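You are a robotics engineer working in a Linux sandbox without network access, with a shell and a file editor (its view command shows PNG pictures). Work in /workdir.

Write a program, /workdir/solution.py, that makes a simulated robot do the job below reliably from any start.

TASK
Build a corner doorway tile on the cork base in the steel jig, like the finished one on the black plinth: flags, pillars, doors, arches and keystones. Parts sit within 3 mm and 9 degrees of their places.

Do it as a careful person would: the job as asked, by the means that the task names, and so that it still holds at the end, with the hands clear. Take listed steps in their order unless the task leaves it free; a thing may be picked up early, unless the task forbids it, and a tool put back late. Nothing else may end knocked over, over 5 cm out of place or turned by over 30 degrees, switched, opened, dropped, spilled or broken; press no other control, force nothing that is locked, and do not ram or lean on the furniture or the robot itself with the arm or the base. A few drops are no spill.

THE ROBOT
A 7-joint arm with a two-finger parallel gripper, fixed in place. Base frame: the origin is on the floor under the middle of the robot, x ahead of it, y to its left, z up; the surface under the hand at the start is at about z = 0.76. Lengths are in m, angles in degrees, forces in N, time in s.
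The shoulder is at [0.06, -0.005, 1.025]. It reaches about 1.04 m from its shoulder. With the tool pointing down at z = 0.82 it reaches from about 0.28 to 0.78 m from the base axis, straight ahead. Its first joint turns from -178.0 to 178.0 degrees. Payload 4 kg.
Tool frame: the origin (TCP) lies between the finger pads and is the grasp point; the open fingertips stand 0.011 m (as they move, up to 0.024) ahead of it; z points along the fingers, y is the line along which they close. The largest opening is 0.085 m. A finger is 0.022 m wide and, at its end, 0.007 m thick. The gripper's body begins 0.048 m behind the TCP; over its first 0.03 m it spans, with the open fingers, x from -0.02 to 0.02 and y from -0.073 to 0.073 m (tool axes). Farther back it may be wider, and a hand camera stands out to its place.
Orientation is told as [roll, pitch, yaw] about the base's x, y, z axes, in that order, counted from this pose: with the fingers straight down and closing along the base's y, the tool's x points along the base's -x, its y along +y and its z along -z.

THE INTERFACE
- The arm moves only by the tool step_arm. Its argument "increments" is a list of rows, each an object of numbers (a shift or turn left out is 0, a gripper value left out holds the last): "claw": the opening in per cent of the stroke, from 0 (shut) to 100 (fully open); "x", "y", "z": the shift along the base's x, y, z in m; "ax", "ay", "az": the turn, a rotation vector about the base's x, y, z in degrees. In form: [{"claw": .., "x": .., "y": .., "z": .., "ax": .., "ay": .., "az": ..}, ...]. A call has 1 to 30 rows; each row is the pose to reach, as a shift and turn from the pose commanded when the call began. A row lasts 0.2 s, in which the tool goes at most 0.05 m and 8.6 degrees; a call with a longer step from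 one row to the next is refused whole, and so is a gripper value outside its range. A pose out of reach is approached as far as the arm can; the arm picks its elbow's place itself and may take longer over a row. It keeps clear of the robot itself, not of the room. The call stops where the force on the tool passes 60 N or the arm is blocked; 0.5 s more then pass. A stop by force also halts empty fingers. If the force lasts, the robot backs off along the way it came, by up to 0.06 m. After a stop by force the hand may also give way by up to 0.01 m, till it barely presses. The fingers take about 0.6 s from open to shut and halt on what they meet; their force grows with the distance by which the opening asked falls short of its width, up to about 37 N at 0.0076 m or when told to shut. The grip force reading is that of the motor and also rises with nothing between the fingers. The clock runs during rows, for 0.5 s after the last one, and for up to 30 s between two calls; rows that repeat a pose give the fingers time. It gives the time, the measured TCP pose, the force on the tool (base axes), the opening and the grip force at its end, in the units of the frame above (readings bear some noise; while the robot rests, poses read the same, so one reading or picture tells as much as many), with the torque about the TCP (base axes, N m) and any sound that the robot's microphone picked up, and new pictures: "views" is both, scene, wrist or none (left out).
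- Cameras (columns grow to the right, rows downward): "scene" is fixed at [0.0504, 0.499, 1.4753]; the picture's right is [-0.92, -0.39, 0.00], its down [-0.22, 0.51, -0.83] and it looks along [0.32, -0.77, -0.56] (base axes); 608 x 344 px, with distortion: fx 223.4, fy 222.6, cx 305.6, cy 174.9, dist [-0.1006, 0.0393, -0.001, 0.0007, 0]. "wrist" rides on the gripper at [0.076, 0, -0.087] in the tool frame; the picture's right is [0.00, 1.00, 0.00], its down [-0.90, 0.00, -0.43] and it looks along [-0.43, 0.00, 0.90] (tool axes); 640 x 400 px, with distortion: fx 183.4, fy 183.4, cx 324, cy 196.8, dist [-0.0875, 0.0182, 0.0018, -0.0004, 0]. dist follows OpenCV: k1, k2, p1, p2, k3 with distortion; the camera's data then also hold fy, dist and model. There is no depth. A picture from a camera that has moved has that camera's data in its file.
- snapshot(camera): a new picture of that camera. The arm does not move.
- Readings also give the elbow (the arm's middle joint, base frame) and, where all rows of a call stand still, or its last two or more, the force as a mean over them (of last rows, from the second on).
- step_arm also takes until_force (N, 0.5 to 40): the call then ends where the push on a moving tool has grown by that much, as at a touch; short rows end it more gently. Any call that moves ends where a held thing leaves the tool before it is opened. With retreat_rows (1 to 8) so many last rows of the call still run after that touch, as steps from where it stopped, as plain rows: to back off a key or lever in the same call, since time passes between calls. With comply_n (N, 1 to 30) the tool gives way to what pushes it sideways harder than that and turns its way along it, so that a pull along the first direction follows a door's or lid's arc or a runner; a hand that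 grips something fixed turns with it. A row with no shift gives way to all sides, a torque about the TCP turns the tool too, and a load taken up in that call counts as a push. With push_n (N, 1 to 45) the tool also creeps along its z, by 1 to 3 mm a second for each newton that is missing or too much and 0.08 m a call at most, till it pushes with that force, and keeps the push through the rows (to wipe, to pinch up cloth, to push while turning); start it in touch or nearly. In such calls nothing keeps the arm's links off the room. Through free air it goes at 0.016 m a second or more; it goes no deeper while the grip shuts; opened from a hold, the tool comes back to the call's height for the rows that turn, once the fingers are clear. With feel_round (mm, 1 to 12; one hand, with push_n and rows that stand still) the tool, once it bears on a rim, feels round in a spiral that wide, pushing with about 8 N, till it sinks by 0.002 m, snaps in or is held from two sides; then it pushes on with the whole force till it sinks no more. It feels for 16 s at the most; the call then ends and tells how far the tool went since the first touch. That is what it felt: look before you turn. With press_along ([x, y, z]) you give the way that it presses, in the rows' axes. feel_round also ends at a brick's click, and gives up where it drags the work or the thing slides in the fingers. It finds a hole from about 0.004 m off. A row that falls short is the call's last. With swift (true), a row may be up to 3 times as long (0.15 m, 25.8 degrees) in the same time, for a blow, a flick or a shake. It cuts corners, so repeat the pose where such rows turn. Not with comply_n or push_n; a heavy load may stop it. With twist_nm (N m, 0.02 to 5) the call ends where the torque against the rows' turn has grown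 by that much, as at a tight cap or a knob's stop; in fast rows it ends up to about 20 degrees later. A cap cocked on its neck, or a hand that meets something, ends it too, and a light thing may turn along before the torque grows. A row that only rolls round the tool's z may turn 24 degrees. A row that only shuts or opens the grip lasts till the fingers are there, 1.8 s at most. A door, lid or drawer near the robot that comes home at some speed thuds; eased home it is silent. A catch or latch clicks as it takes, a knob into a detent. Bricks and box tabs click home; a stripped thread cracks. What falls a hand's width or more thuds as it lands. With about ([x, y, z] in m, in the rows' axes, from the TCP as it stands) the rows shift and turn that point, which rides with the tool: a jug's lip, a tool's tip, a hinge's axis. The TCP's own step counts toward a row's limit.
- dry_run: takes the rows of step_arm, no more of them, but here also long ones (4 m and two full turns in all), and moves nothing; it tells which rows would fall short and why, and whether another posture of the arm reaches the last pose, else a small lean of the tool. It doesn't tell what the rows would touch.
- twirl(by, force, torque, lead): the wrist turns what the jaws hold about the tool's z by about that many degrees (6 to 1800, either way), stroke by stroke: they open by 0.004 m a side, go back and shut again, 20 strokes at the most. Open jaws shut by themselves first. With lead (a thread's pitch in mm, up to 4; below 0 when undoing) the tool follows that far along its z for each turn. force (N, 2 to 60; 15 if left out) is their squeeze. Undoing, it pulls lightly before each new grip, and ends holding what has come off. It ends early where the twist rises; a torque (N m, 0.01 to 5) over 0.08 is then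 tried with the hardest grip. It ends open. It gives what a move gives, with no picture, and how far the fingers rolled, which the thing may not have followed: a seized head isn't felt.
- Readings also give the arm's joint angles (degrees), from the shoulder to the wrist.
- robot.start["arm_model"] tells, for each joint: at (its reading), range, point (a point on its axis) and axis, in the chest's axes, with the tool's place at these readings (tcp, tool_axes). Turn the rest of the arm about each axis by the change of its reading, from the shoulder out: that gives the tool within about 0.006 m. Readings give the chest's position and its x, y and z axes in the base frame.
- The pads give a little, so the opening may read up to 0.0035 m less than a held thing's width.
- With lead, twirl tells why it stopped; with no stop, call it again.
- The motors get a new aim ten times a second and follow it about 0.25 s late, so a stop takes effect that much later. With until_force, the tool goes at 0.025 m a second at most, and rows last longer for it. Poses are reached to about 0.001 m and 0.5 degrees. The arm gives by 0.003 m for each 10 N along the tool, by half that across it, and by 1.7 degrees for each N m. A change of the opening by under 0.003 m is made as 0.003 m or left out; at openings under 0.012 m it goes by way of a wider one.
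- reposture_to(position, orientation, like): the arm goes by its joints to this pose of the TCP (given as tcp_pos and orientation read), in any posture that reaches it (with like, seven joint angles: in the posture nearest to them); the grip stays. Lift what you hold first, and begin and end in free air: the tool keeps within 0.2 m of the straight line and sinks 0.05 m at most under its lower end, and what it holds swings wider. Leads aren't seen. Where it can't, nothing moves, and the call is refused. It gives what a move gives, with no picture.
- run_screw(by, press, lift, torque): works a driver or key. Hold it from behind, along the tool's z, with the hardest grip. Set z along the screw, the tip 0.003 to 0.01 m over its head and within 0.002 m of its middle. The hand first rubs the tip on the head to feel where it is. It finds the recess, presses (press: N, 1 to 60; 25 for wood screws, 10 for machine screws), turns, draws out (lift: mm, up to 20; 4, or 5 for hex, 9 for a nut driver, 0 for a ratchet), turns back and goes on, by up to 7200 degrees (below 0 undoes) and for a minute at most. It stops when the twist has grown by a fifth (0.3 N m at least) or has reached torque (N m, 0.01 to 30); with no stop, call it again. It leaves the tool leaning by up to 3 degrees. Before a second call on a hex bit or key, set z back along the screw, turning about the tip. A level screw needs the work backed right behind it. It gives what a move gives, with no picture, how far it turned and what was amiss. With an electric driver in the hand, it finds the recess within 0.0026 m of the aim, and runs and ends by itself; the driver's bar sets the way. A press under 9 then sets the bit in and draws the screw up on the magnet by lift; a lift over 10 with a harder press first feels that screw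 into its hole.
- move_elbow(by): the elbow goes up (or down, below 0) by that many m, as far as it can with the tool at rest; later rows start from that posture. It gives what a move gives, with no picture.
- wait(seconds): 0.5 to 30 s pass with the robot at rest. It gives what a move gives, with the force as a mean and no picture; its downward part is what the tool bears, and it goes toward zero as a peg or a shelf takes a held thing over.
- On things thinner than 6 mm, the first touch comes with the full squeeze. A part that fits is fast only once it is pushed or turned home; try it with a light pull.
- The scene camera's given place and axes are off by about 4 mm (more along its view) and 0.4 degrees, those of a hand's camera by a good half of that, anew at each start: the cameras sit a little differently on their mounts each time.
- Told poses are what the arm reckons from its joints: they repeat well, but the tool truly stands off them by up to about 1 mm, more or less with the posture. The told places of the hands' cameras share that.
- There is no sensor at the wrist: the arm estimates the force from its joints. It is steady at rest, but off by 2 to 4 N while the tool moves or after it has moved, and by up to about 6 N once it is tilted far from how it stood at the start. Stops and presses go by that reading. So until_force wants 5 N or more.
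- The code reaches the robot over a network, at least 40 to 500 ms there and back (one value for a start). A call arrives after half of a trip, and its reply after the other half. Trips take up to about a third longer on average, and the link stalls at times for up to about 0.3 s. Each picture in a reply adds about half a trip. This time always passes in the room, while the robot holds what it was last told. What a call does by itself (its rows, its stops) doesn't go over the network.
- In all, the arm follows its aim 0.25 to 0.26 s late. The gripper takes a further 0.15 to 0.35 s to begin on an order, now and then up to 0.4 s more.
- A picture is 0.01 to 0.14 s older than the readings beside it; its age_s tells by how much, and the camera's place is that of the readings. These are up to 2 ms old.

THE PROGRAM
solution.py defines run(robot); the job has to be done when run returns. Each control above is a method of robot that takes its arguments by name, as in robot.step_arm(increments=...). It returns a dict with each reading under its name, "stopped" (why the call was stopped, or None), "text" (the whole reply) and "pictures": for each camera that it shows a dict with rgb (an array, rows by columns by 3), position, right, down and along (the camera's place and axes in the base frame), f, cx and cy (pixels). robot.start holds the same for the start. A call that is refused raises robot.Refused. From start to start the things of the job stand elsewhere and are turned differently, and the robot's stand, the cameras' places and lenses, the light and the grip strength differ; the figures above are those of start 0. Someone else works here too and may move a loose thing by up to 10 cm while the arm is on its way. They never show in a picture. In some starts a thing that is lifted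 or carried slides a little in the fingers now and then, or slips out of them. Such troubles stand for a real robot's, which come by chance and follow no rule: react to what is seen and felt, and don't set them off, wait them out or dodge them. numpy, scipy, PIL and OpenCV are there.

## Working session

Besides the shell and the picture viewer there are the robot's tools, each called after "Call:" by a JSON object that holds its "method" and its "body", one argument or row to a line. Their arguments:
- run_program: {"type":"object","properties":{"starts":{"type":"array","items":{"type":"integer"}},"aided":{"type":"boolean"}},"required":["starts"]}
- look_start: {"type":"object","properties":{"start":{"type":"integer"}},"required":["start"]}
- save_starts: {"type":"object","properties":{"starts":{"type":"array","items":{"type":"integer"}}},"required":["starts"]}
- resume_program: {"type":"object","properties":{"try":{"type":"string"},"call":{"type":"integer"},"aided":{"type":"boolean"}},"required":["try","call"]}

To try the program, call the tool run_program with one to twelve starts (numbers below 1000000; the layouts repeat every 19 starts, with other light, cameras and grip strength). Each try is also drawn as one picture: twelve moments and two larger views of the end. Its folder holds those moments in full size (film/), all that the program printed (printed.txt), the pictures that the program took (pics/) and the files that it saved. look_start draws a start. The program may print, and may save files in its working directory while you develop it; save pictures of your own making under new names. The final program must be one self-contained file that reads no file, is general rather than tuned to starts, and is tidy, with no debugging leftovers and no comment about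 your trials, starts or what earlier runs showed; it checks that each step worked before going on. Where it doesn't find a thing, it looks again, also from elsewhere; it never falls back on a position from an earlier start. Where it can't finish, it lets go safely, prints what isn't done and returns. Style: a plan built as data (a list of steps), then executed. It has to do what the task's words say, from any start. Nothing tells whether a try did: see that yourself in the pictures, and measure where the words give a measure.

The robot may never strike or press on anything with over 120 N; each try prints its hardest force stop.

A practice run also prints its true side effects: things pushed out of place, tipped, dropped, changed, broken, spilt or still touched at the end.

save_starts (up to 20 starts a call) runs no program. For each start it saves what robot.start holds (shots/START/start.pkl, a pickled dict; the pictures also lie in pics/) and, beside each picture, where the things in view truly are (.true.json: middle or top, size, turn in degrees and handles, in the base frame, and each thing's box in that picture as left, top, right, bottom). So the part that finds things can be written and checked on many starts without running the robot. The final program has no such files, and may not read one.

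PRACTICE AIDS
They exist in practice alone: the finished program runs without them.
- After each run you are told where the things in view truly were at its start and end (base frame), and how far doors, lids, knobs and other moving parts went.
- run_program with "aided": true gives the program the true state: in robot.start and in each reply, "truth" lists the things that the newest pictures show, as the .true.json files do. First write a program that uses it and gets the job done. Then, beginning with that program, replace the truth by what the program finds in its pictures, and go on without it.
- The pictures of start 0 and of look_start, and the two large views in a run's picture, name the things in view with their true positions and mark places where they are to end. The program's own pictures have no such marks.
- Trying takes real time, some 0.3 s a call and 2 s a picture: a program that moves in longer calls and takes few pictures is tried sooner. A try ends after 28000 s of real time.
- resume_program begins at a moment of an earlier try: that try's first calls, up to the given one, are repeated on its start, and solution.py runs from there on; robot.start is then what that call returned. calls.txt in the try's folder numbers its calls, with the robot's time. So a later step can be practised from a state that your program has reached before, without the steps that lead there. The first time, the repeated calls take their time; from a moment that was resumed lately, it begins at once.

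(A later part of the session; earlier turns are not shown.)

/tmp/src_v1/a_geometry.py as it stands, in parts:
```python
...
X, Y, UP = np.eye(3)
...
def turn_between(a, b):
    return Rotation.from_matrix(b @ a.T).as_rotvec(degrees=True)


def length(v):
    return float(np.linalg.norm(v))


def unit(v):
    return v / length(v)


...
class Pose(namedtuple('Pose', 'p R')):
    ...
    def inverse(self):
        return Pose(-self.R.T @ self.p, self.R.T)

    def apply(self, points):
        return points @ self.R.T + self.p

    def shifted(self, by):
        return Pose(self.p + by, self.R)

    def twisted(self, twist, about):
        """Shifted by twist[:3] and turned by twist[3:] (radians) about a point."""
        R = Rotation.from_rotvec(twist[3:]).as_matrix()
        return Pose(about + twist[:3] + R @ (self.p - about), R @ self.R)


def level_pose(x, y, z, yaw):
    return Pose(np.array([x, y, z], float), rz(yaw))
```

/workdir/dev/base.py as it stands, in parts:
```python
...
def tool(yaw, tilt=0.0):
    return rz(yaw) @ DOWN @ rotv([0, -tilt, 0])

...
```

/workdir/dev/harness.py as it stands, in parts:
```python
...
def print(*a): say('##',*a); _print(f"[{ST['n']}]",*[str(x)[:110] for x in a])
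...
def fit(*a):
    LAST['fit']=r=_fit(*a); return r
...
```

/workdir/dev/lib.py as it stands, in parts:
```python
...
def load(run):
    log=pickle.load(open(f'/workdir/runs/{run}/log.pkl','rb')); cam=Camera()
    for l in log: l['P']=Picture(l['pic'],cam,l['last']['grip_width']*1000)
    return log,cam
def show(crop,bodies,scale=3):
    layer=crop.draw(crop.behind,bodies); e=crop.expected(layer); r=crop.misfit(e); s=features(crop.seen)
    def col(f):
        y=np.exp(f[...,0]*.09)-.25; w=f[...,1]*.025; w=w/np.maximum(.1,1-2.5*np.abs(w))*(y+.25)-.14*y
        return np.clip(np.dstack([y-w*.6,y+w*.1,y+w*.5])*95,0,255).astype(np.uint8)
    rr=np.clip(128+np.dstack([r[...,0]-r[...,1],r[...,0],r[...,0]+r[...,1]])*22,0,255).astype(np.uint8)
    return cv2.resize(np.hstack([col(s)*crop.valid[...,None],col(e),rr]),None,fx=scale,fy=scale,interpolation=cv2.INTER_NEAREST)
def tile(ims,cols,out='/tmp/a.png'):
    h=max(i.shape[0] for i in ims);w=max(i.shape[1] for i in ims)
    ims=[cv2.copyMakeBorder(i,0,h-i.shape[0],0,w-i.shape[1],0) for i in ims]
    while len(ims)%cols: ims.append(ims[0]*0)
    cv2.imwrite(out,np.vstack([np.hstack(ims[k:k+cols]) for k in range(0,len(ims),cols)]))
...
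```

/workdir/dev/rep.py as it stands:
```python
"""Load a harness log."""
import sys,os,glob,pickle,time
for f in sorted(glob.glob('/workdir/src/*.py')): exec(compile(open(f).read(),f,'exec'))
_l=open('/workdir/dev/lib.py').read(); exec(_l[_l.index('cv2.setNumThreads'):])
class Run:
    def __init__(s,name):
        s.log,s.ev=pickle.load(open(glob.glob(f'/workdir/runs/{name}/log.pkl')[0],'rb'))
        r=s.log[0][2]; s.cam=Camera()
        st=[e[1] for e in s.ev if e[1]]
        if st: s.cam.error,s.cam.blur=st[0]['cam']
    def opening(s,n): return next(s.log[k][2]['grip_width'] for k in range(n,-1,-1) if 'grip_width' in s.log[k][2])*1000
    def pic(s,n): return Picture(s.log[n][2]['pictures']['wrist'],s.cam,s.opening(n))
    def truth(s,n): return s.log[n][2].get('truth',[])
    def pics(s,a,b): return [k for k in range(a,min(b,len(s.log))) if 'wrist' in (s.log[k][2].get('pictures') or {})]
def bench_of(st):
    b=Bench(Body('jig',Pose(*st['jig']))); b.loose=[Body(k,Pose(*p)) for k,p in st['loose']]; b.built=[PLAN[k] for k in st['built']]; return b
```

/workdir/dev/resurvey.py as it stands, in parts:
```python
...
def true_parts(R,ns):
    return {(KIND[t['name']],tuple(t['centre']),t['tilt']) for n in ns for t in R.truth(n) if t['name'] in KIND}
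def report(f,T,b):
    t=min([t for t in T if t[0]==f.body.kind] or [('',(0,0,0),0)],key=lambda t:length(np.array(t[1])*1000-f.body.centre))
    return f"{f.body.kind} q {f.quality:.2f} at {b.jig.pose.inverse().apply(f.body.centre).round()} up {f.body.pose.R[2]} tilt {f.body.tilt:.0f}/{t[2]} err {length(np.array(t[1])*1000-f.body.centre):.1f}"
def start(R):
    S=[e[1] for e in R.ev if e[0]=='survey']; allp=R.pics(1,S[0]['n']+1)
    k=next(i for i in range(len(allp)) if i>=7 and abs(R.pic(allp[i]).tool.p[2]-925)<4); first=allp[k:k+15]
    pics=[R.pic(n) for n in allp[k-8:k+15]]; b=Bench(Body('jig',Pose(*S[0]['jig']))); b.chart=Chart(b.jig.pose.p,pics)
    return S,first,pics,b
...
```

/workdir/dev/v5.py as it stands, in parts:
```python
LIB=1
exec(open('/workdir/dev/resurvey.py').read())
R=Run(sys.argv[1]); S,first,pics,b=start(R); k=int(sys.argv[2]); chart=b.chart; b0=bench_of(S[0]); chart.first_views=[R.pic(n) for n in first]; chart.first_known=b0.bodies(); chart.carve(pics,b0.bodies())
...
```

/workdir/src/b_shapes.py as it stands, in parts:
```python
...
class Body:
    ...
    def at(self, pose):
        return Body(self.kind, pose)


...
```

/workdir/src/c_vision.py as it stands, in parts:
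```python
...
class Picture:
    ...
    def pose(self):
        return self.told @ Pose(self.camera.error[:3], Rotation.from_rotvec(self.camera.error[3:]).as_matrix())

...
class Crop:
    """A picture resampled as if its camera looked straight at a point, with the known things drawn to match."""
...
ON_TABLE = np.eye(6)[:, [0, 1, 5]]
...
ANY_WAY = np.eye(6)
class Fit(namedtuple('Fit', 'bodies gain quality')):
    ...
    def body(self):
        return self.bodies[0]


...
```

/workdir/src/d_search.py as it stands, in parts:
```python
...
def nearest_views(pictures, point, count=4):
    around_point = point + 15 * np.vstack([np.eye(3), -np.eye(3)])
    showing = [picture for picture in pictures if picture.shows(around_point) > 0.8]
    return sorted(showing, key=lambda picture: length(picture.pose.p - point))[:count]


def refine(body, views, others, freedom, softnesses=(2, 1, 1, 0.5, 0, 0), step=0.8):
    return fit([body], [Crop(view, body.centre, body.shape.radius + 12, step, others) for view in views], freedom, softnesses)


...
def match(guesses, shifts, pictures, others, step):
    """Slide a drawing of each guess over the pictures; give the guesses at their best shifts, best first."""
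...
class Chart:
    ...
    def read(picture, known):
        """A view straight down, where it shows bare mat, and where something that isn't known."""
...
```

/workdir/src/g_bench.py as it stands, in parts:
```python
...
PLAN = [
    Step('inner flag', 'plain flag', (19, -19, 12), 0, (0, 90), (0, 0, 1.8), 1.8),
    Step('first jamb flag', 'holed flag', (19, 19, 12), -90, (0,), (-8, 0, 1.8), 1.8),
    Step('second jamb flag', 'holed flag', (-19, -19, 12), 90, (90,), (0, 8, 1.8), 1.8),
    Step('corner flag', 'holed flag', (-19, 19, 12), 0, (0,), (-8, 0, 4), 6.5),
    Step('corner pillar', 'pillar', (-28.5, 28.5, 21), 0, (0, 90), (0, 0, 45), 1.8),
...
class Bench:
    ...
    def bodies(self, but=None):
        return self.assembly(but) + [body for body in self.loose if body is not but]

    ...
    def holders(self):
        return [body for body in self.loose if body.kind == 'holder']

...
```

```bash
cd /workdir && export OMP_NUM_THREADS=1 OPENBLAS_NUM_THREADS=1 && cat > dev/v6.py <<'E'
LIB=1
exec(open('/workdir/dev/resurvey.py').read())
ims=[]
for name in sys.argv[1:]:
    R=Run(name); S,first,pics,b=start(R); b0=bench_of(S[0]); b0.loose=[x for x in b0.loose if x.kind!='door']; holder=b0.holders()[0]; T=true_parts(R,first)
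    for side in (-21,21):
        door=Body('door',holder.pose@level_pose(0,side,5,0)); V=nearest_views(pics,door.centre)
        g,share=match([door],np.outer(np.arange(-9,10),holder.pose.R[:,0]),V[:3],b0.bodies(),1.6)[0]
        f=refine(door,V,b0.bodies(),ON_TABLE,(3,2,1,1,.5,0,0)); no=refine(door.at(door.pose@level_pose(0,-side*.9,0,0)),V,b0.bodies(),ON_TABLE,(3,2,1,1,.5,0,0))
        print(name,side,f'share {share:.2f}',holder.pose.inverse().apply(g.centre),report(f,T,b),f'| none {no.quality:.2f}'); b0.loose.append(f.body)
        if '300' in name or '303' in name: ims+=[show(Crop(v,door.centre,50,.8,b0.bodies()[:-1]),[f.body],2) for v in V[:2]]
if ims: tile(ims,2)
E
python3 dev/v6.py 016_start30{0,1,2,3,4,5} & python3 dev/v6.py 015_start{100,107,200,202,209,213} > /tmp/l1.txt; wait; cat /tmp/l1.txt
```

```text
016_start300 -21 share 0.48 [  0.   -21.    34.45] door q 0.61 at [248. -32.  34.] up [0. 0. 1.] tilt 0/0 err 1.2 | none -1.45
016_start300 21 share 0.93 [ 0.   21.   34.45] door q 0.62 at [262. -72.  34.] up [0. 0. 1.] tilt 0/0 err 0.6 | none -2.23
016_start301 -21 share 0.34 [  0.   -21.    34.45] door q 0.55 at [277.   7.  34.] up [0. 0. 1.] tilt 0/0 err 1.6 | none -1.20
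016_start301 21 share 0.39 [ 0.   21.   34.45] door q 0.54 at [285. -36.  34.] up [0. 0. 1.] tilt 0/0 err 2.1 | none -1.45
016_start302 -21 share 0.31 [ -0.   -21.    34.45] door q 0.50 at [196.  15.  34.] up [0. 0. 1.] tilt 0/0 err 1.0 | none -1.52
016_start302 21 share 0.38 [ 0.   21.   34.45] door q 0.55 at [199. -28.  34.] up [0. 0. 1.] tilt 0/0 err 0.9 | none -1.28
016_start303 -21 share 1.19 [  0.   -21.    34.45] door q 0.51 at [ 190. -111.   34.] up [0. 0. 1.] tilt 0/0 err 0.6 | none -3.96
016_start303 21 share 0.57 [ 0.   21.   34.45] door q 0.66 at [ 196. -153.   34.] up [0. 0. 1.] tilt 0/0 err 1.0 | none -5.06
016_start304 -21 share 0.29 [  0.   -21.    34.45] door q 0.68 at [240.  33.  34.] up [0. 0. 1.] tilt 0/0 err 1.7 | none -0.65
016_start304 21 share 0.36 [ 0.   21.   34.45] door q 0.62 at [213.  -0.  34.] up [0. 0. 1.] tilt 0/0 err 2.1 | none -1.33
016_start305 -21 share 0.33 [  0.   -21.    34.45] door q 0.57 at [204.  -5.  34.] up [0. 0. 1.] tilt 0/0 err 0.9 | none -1.45
016_start305 21 share 0.42 [-0.   21.   34.45] door q 0.63 at [204. -47.  34.] up [0. 0. 1.] tilt 0/0 err 0.6 | none -1.60
015_start100 -21 share 0.26 [  0.   -21.    34.45] door q 0.60 at [200. -49.  34.] up [0. 0. 1.] tilt 0/0 err 1.5 | none -1.12
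015_start100 21 share 0.40 [ 2.   21.   34.45] door q 0.63 at [224. -15.  34.] up [0. 0. 1.] tilt 0/0 err 2.4 | none -1.61
015_start107 -21 share 0.32 [ -0.   -21.    34.45] door q 0.52 at [226.   1.  34.] up [0. 0. 1.] tilt 0/0 err 0.9 | none -1.05
015_start107 21 share 0.34 [ 0.   21.   34.45] door q 0.58 at [217. -41.  34.] up [0. 0. 1.] tilt 0/0 err 0.8 | none -1.78
015_start200 -21 share 0.65 [ -0.   -21.    34.45] door q 0.60 at [208.  45.  34.] up [0. 0. 1.] tilt 0/0 err 0.9 | none -3.84
015_start200 21 share 0.27 [ 0.   21.   34.45] door q 0.56 at [208.   3.  34.] up [0. 0. 1.] tilt 0/0 err 0.7 | none -2.79
015_start202 -21 share 0.31 [ -0.   -21.    34.45] door q 0.55 at [225.   2.  34.] up [0. 0. 1.] tilt 0/0 err 1.5 | none -1.08
015_start202 21 share 0.35 [-0.   21.   34.45] door q 0.56 at [216. -39.  34.] up [0. 0. 1.] tilt 0/0 err 1.4 | none -1.45
015_start209 -21 share 0.29 [  0.   -21.    34.45] door q 0.68 at [240.  32.  34.] up [0. 0. 1.] tilt 0/0 err 1.4 | none -0.64
015_start209 21 share 0.35 [-0.   21.   34.45] door q 0.60 at [214.  -1.  34.] up [0. 0. 1.] tilt 0/0 err 1.8 | none -1.22
015_start213 -21 share 0.34 [  0.   -21.    34.45] door q 0.60 at [193.  -9.  34.] up [0. 0. 1.] tilt 0/0 err 1.1 | none -0.68
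015_start213 21 share 0.39 [ 0.   21.   34.45] door q 0.63 at [211. -47.  34.] up [0. 0. 1.] tilt 0/0 err 1.0 | none -1.31
```

View /tmp/a.png

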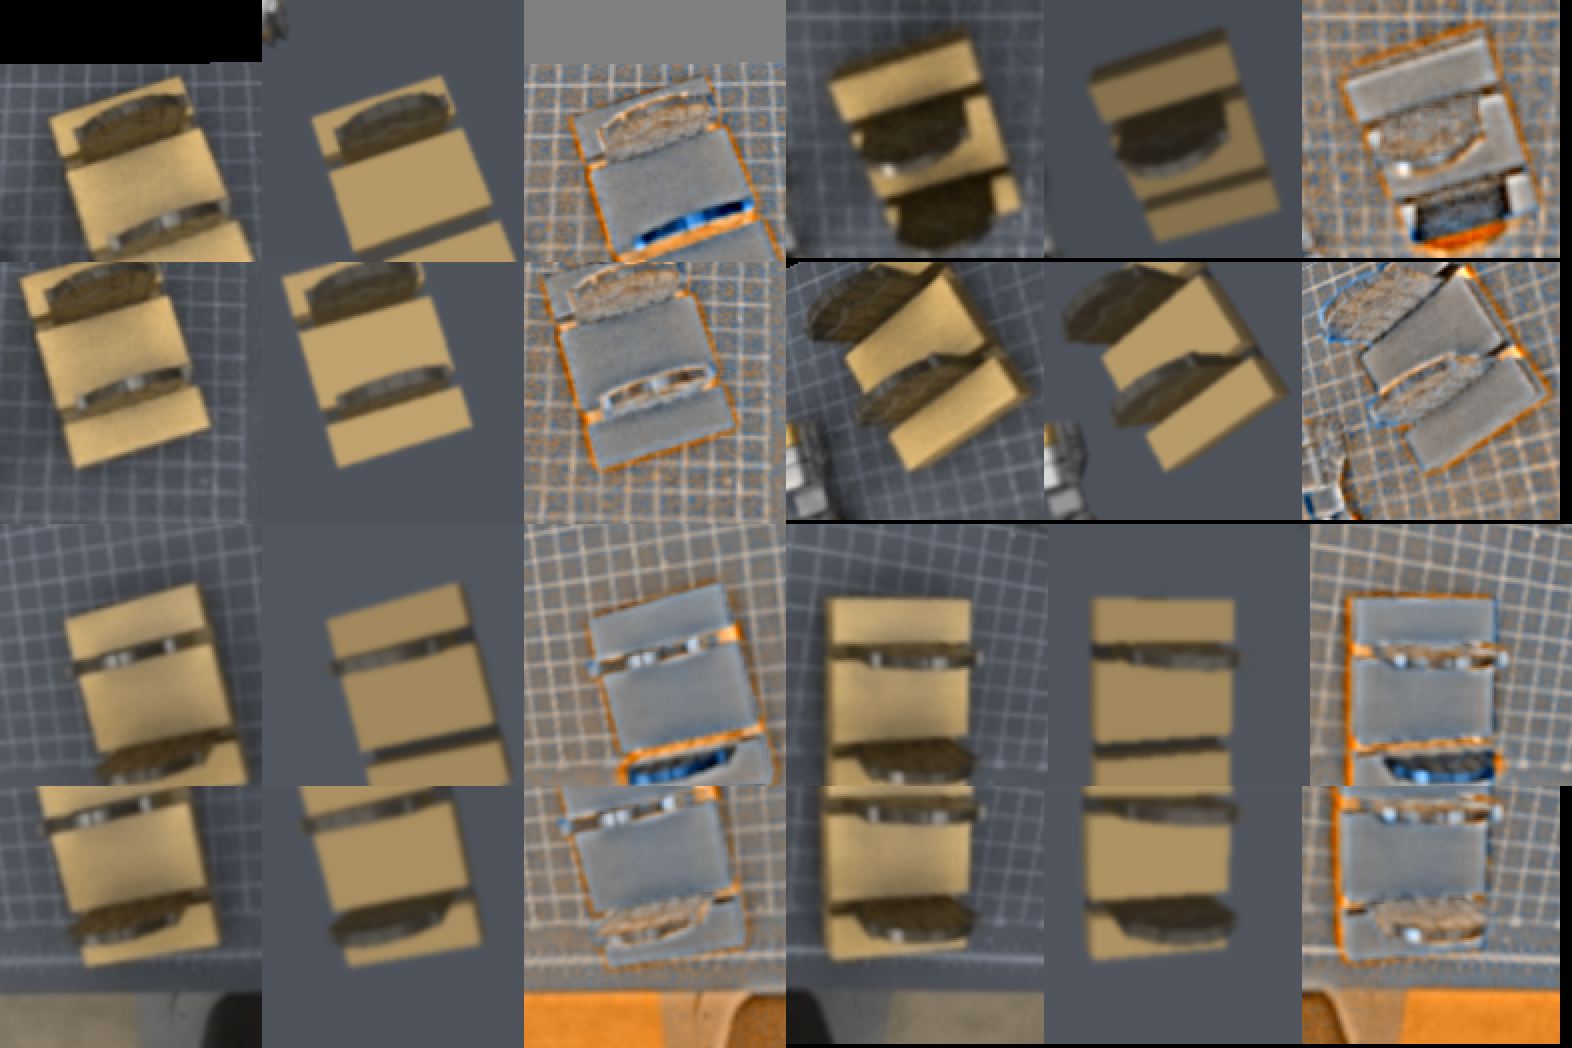

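```bash
cd /workdir && export OMP_NUM_THREADS=1 OPENBLAS_NUM_THREADS=1 && cat > dev/seats.py <<'E'
"""seat checks on logs: true seats and simulated errors"""
exec(open('/workdir/dev/rep.py').read())
rng=np.random.default_rng(0); rows=[]
for name in sys.argv[2:]:
    R=Run(name); done=set(); built=set()
    for e in R.ev:
        if e[0]!='sits': continue
        st,k,nv=e[1:]; n=st['n']; b=bench_of(st); step=PLAN[k]; ns=R.pics(0,n+1)
        if nv==2 and k in st['built']: built.add(k)
        if k not in built or set(st['built'])!=built: continue
        gaps=ns[-1]-ns[-15]; mode='confirm' if nv==2 else 'sweep' if abs(R.pic(ns[-1]).tool.p[2]-1020)<8 else 'round'
        if (k,mode,len(built)) in done: continue
        done.add((k,mode,len(built)))
        V=nearest_views([R.pic(m) for m in ns[-{'confirm':2,'sweep':15,'round':4}[mode]:]],b.seat(step).centre)
        seat=b.seat(step); crops=[Crop(v,seat.centre,seat.shape.radius+12,.8,b.bodies(but=step)) for v in V]
        def test(s):
            still=fit([s],crops,ANY_WAY,()); f=fit([s],crops,ANY_WAY,(1.5,1,1,.5,0,0))
            return still.quality,f.quality,length(f.body.centre-s.centre),length(turn_between(s.pose.R,f.body.pose.R))
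        d=rng.normal(size=3)
        rows.append((mode,step.name,test(seat),test(seat.at(seat.pose.shifted(-3.2*UP))),test(seat.at(seat.pose.twisted(np.r_[0,0,0,unit(d)*.17],seat.centre)))))
pickle.dump(rows,open(sys.argv[1],'wb'))
E
python3 dev/seats.py /tmp/s1.pkl 016_start30{0,1,2} & python3 dev/seats.py /tmp/s2.pkl 016_start30{3,4,5}; wait; cat > dev/seats2.py <<'E'
import pickle,numpy as np
rows=pickle.load(open('/tmp/s1.pkl','rb'))+pickle.load(open('/tmp/s2.pkl','rb'))
G={}
for r in rows: G.setdefault((r[0],r[1].split()[-1] if 'inner' not in r[1] else 'inner'),[]).append(r[2:])
print('n | true: still min, gain max, off max, askew max | 3.2 high: gain min/med off min/med| 10deg: gain min/med askew med')
for k in sorted(G):
    a=np.array(G[k]); g=a[:,:,1]-a[:,:,0]
    print('%-8s %-9s'%k,'%2d | %5.2f %5.2f %4.1f %4.1f | %5.2f %5.2f %4.1f %4.1f | %5.2f %5.2f %4.1f'%(len(a),a[:,0,0].min(),g[:,0].max(),a[:,0,2].max(),a[:,0,3].max(),g[:,1].min(),np.median(g[:,1]),a[:,1,2].min(),np.median(a[:,1,2]),g[:,2].min(),np.median(g[:,2]),np.median(a[:,2,3])))
E
python3 dev/seats2.py
```

```text
n | true: still min, gain max, off max, askew max | 3.2 high: gain min/med off min/med| 10deg: gain min/med askew med
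confirm  arch       8 |  0.64  0.05  0.9  1.5 |  0.13  0.18  3.2  3.6 |  0.17  0.28  9.0
confirm  door      10 |  0.53  0.02  3.2  3.1 |  0.02  0.09  1.3  3.5 |  0.02  0.14  5.7
confirm  flag      18 |  0.71  0.07  1.0  2.5 |  0.07  0.09  2.8  3.3 |  0.05  0.13  9.3
confirm  inner      6 |  0.76  0.05  0.7  0.7 |  0.06  0.07  2.8  2.9 |  0.05  0.15  9.7
confirm  jamb      12 |  0.59  0.04  1.1  2.5 |  0.14  0.20  2.9  3.5 |  0.20  0.32  8.5
confirm  keystone   8 |  0.75  0.05  1.2  7.0 |  0.07  0.10  3.2  3.7 |  0.06  0.08  9.6
confirm  pillar     6 |  0.58  0.08  0.8  1.1 |  0.13  0.16  2.7  2.9 |  0.30  0.51  7.6
round    arch       4 |  0.62  0.02  0.7  2.6 |  0.14  0.16  2.8  3.2 |  0.20  0.24  9.5
round    door       6 |  0.42 -0.00 10.3  5.7 | -0.06 -0.02  0.8  5.4 | -0.01  0.03  4.8
round    flag      12 |  0.62  0.01  5.9  7.8 | -0.06  0.00  0.7  2.3 | -0.03  0.03  9.6
round    inner      4 |  0.79  0.04  1.1  5.7 |  0.08  0.08  2.5  2.6 |  0.11  0.16 10.1
round    jamb       6 |  0.42  0.05  1.2  4.5 |  0.06  0.09  1.6  2.6 |  0.01  0.18  5.7
round    keystone   4 |  0.75  0.01  0.7  5.5 |  0.07  0.10  3.0  3.0 |  0.04  0.05  7.9
round    pillar     3 |  0.55  0.03  0.8  2.5 |  0.11  0.12  2.5  3.0 |  0.10  0.15  4.4
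sweep    arch       1 |  0.78  0.00  0.3  1.3 |  0.20  0.20  2.9  2.9 |  0.30  0.30  9.4
sweep    door       3 |  0.06  0.23  6.4  3.3 | -0.03  0.04  0.9  2.1 |  0.08  0.09  5.5
sweep    flag       9 |  0.62  0.03  3.2 12.8 | -0.07  0.02  0.9  1.9 | -0.01  0.02  9.5
sweep    inner      5 |  0.79  0.05  1.7  1.6 |  0.05  0.05  1.8  2.0 |  0.04  0.09  9.0
sweep    jamb       4 |  0.49  0.05  1.8  4.5 |  0.04  0.10  1.1  1.9 |  0.01  0.21  7.7
sweep    pillar     2 |  0.59  0.05  1.4  1.9 |  0.14  0.14  1.8  2.3 |  0.24  0.27  6.6
```

```bash
cd /workdir; wc -l src/*.py; cat src/a_geometry.py src/b_shapes.py
```

```text
   92 src/a_geometry.py
  171 src/b_shapes.py
  236 src/c_vision.py
  230 src/d_search.py
  123 src/e_arm.py
  157 src/f_grasps.py
  168 src/g_bench.py
  420 src/h_job.py
  108 src/y_patterns.py
 1705 total
import base64
import bz2
import functools
import itertools
import math
from collections import Counter, namedtuple

import cv2
import numpy as np
from scipy import ndimage
from scipy.spatial import ConvexHull, cKDTree
from scipy.spatial.transform import Rotation

TABLE = 760.0
SHOULDER = np.array([60.0, 0.0, 1025.0])
X, Y, UP = np.eye(3)
FLAT = np.array([1.0, 1.0, 0.0])


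# ---------------------------------------------------------------- geometry

def turn(vector):
    return Rotation.from_rotvec(vector, degrees=True).as_matrix()


def rz(angle):
    c, s = math.cos(math.radians(angle)), math.sin(math.radians(angle))
    return np.array([[c, -s, 0], [s, c, 0], [0, 0, 1.0]])


def ry(angle):
    c, s = math.cos(math.radians(angle)), math.sin(math.radians(angle))
    return np.array([[c, 0, s], [0, 1.0, 0], [-s, 0, c]])


def turn_between(a, b):
    return Rotation.from_matrix(b @ a.T).as_rotvec(degrees=True)


def length(v):
    return float(np.linalg.norm(v))


def unit(v):
    return v / length(v)


def heading(v):
    return math.degrees(math.atan2(v[1], v[0]))


def angle_between(a, b):
    return math.degrees(math.atan2(length(np.cross(a, b)), a @ b))


def wrap(angle, period=360.0):
    return (angle + period / 2) % period - period / 2


def at_height(p, z):
    return np.array([p[0], p[1], z], float)


def aligning(a, b):
    """The shortest turn that takes the direction a to b."""
    axis = np.cross(a, b)
    if length(axis) < 1e-6:
        axis = np.cross(a, np.eye(3)[np.argmin(np.abs(a))])
    return turn(unit(axis) * angle_between(a, b))


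class Pose(namedtuple('Pose', 'p R')):
    def __matmul__(self, other):
        return Pose(self.p + self.R @ other.p, self.R @ other.R)

    def inverse(self):
        return Pose(-self.R.T @ self.p, self.R.T)

    def apply(self, points):
        return points @ self.R.T + self.p

    def shifted(self, by):
        return Pose(self.p + by, self.R)

    def twisted(self, twist, about):
        """Shifted by twist[:3] and turned by twist[3:] (radians) about a point."""
        R = Rotation.from_rotvec(twist[3:]).as_matrix()
        return Pose(about + twist[:3] + R @ (self.p - about), R @ self.R)


def level_pose(x, y, z, yaw):
    return Pose(np.array([x, y, z], float), rz(yaw))


# ---------------------------------------------------------------- the things
# Colours are (brightness, warmth), both counted in the brightness of the mat.

MAT, STONE, OCHRE, CREAM = (1.0, 0.0), (1.9, 0.27), (1.6, 1.3), (2.3, 0.65)
STEEL, BLACK, CORK, BEECH, OAK = (2.4, 0.37), (0.5, 0.1), (1.65, 1.15), (1.5, 0.93), (0.75, 0.17)


def box(x, y, z, colour=STONE):
    return np.array(list(itertools.product(x, y, z)), float), colour


def prism(outline, half_depth, colour=STONE):
    return np.array([(x, y, z) for x, z in outline for y in (-half_depth, half_depth)], float), colour


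def slab(x, y):
    """A stretch of a flag, whose outer edges and corners are rounded."""
    rings = ((17.3, 0), (18.3, 1.2), (18.3, 6.4), (17.3, 7.6))
    whole = [rz(a) @ (half, side * (half - 3.5), z) for half, z in rings for a in (0, 90, 180, 270) for side in (-1, 1)]
    return np.unique(np.clip(whole, *zip(x, y, (0, 9))).round(3), axis=0), STONE


def peg(x, y, foot, top, colour=CREAM):
    rings = ((3.1, foot), (3.1, top - 3), (2.2, top))
    return np.array([(x + a * r, y + b * r, z) for r, z in rings for a in (-1, 1) for b in (-1, 1)]), colour


def stud(x, y, foot, top):
    return np.array([(x, y, z) + rz(a) @ X * 2.9 for a in range(0, 360, 45) for z in (foot, top)]), STEEL


def around(*pieces):
    return [(corners @ rz(a).T, colour) for corners, colour in pieces for a in (0, 90, 180, 270)]


PIECES = {
    'plain flag': [slab((-19, 19), (-19, 19))],
    'holed flag': [slab((-19, -12.8), (-19, 19)), slab((-6.2, 19), (-19, 19)), slab((-12.8, -6.2), (-19, 6.2)), slab((-12.8, -6.2), (12.8, 19))],
    'pillar': [box((-9.2, 5.6), (-5.6, 9.2), (0, 75.2)), box((5.6, 9.2), (4.2, 9.2), (0, 75.2)),
               box((-9.2, -4.2), (-9.2, -5.6), (0, 75.2)), box((4.2, 9.2), (-9.2, -4.2), (0, 75.2))],
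    'jamb': [box((-5.6, 9.2), (-9.2, 9.2), (0, 47.2)), box((-9.2, -5.6), (4.2, 9.2), (0, 47.2)),
             box((-9.2, -5.6), (-9.2, -4.2), (0, 47.2)), peg(0, 0, 47.2, 55.6)],
    'door': [box((-21.8, 21.8), (-2.8, 2.8), (0, 46.6), OAK),
             prism([(-19, 46.6), (19, 46.6), (13, 54.7), (5, 58.9), (-5, 58.9), (-13, 54.7)], 2.8, OAK)],
    'arch': [prism([(-26.5, 1.5), (-14.3, 12.3), (-17, 26.8), (-26.5, 26.8)], 9.2),
             prism([(-1.7, 12.3), (11.5, 0), (29.5, 0), (29.5, 26.8), (1, 26.8)], 9.2),
             box((-14.5, -1.5), (-9.2, 9.2), (12.3, 16)), box((-30, -26.5), (-2.9, 2.9), (0, 26.8))],
    'keystone': [prism([(-5.7, 0), (5.7, 0), (8.4, 15.9), (-8.4, 15.9)], 10.2, OCHRE)],
    'holder': [box((-30, 30), (-17.3, 17.3), (0, 18.8), BEECH), box((-30, 30), (24.7, 43), (0, 18.8), BEECH),
               box((-30, 30), (-43, -24.7), (0, 18.8), BEECH), box((-29, 29), (-25, 25), (0, 5), BLACK)],
    'jig': [box((-59.9, 59.9), (-59.9, 59.9), (0, 6.4), STEEL), box((-38, 38), (-38, 38), (6.4, 12), CORK),
            *around(box((38, 49.8), (-13.8, 13.8), (6.4, 9.6), BLACK), stud(45, 0, 9.6, 10.9)),
            peg(-28.5, 28.5, 12, 33), peg(28.5, 28.5, 12, 33), peg(-28.5, -28.5, 12, 33), peg(19, -19, 12, 16.6)],
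}
FLAGS = ('plain flag', 'holed flag')


class Shape:
    """A solid made of convex pieces, with its stones' pattern where it has one."""

    def __init__(self, kind):
        self.pieces, sides, planes, colours, side_of = [], {}, [], [], []
        for corners, colour in PIECES[kind]:
            own = np.unique(ConvexHull(corners).equations.round(4) + 0.0, axis=0)
            self.pieces.append((corners, slice(len(planes), len(planes) + len(own))))
            for plane in own:
                planes.append(plane)
                colours.append(colour)
                side_of.append(sides.setdefault((colour, *plane[:3].round()), len(sides)))
        self.planes, self.colours, self.side_of = np.array(planes), np.float32(colours), np.array(side_of)
        self.corners = np.vstack([corners for corners, _ in self.pieces])
        self.low, self.high = self.corners.min(0), self.corners.max(0)
        self.centre = (self.low + self.high) / 2
        self.radius = np.linalg.norm(self.corners - self.centre, axis=1).max()
        self.pattern, self.rests = None, [UP]
        if kind not in ('jig', 'holder'):
            counts = np.round(self.high - self.low).astype(int) + 1
            self.pitch = (self.high - self.low) / (counts - 1)
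            grid = self.low + self.pitch * np.moveaxis(np.indices(counts), 0, -1)
            inside = self.outside_by(grid) < 0.5
            self.shell = inside & ~ndimage.binary_erosion(inside)
            self.skin = grid[self.shell]
            self.balance = grid[inside].mean(0)
            self.rests += [up for up in self.steady_faces() if angle_between(up, UP) > 5]

    def steady_faces(self):
        """The directions that point up in each of the ways that the solid can lie."""
        for plane in np.unique(ConvexHull(self.corners).equations.round(3) + 0.0, axis=0):
            up = -unit(plane[:3])
            corners = (self.corners - self.balance) @ aligning(up, UP).T
            low = corners[:, 2].min()
            foot = ConvexHull(corners[corners[:, 2] < low + 0.2, :2])
            if foot.equations[:, 2].max() < 0.11 * low:
                yield up

    def outside_by(self, points):
        beyond = points @ self.planes[:, :3].T + self.planes[:, 3]
        return np.min([beyond[..., own].max(-1) for _, own in self.pieces], axis=0)

    def paint(self, colours):
        """Spread one colour for each point of the skin over a grid of half the pitch."""
        volume = np.zeros(self.shell.shape + (2,), np.float32)
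        volume[self.shell] = colours
        volume = volume[tuple(ndimage.distance_transform_edt(~self.shell, return_distances=False, return_indices=True))]
        self.pattern = ndimage.zoom(volume, [(2 * n - 1) / n for n in self.shell.shape] + [1], order=1)

    def colour_at(self, points, faces):
        if self.pattern is None:
            return self.colours[faces]
        cells = np.clip(np.rint(2 * (points - self.low) / self.pitch).astype(int), 0, np.array(self.pattern.shape[:3]) - 1)
        return self.pattern[tuple(cells.T)]


SHAPES = {kind: Shape(kind) for kind in PIECES}


class Body:
    def __init__(self, kind, pose):
        self.kind, self.shape, self.pose = kind, SHAPES[kind], pose

    @property
    def centre(self):
        return self.pose.apply(self.shape.centre)

    @property
    def corners(self):
        return self.pose.apply(self.shape.corners)

    @property
    def tilt(self):
        return angle_between(self.pose.R[:, 2], UP)

    @property
    def glow(self):
        """How much warm light falls on its sides from below: the holder throws that on a door that stands in it."""
        return 3.6 if self.kind == 'door' and abs(self.pose.p[2] - TABLE - 5) < 1 and self.tilt < 5 else 0.0

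    def at(self, pose):
        return Body(self.kind, pose)


def lying(kind, R, place):
    """A body of this attitude on the table, its middle over a place."""
    shape = SHAPES[kind]
    return Body(kind, Pose(at_height(place[:2] - (R @ shape.centre)[:2], TABLE - (shape.corners @ R[2]).min()), R))


def tip_ahead(opening):
    """How far the fingertips stand ahead of the TCP."""
    return math.sqrt(57.15 ** 2 - (opening / 2 - 5) ** 2) - 33.1


def hand_boxes(opening):
    """The hand as boxes in the tool's frame: fingers, linkage and palm, then camera and wrist."""
    h, t = opening / 2, tip_ahead(opening)
    finger = [((-11, 11), (h, h + 7.5), (t - 20, t)), ((-12, 12), (h, h + 14), (t - 38, t - 20)),
              ((-19, 19), (min(h, 8), h + 32), (t - 62, t - 38))]
    rest = [((-20, 20), (-73, 73), (-95, t - 62)), ((-38, 38), (-46, 46), (-160, -78)),
            ((38, 106), (-23, 23), (-135, -76)), ((-48, 100), (-48, 48), (-310, -150))]
    return finger + [(x, (-y[1], -y[0]), z) for x, y, z in finger] + rest


def box_points(spans, pitch):
    """Points all over the faces of a box."""
    axes = [np.linspace(a, b, 2 + int((b - a) / pitch)) for a, b in spans]
    grid = np.stack(np.meshgrid(*axes, indexing='ij'), -1)
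    shell = np.ones(grid.shape[:3], bool)
    shell[1:-1, 1:-1, 1:-1] = False
    return grid[shell]
```

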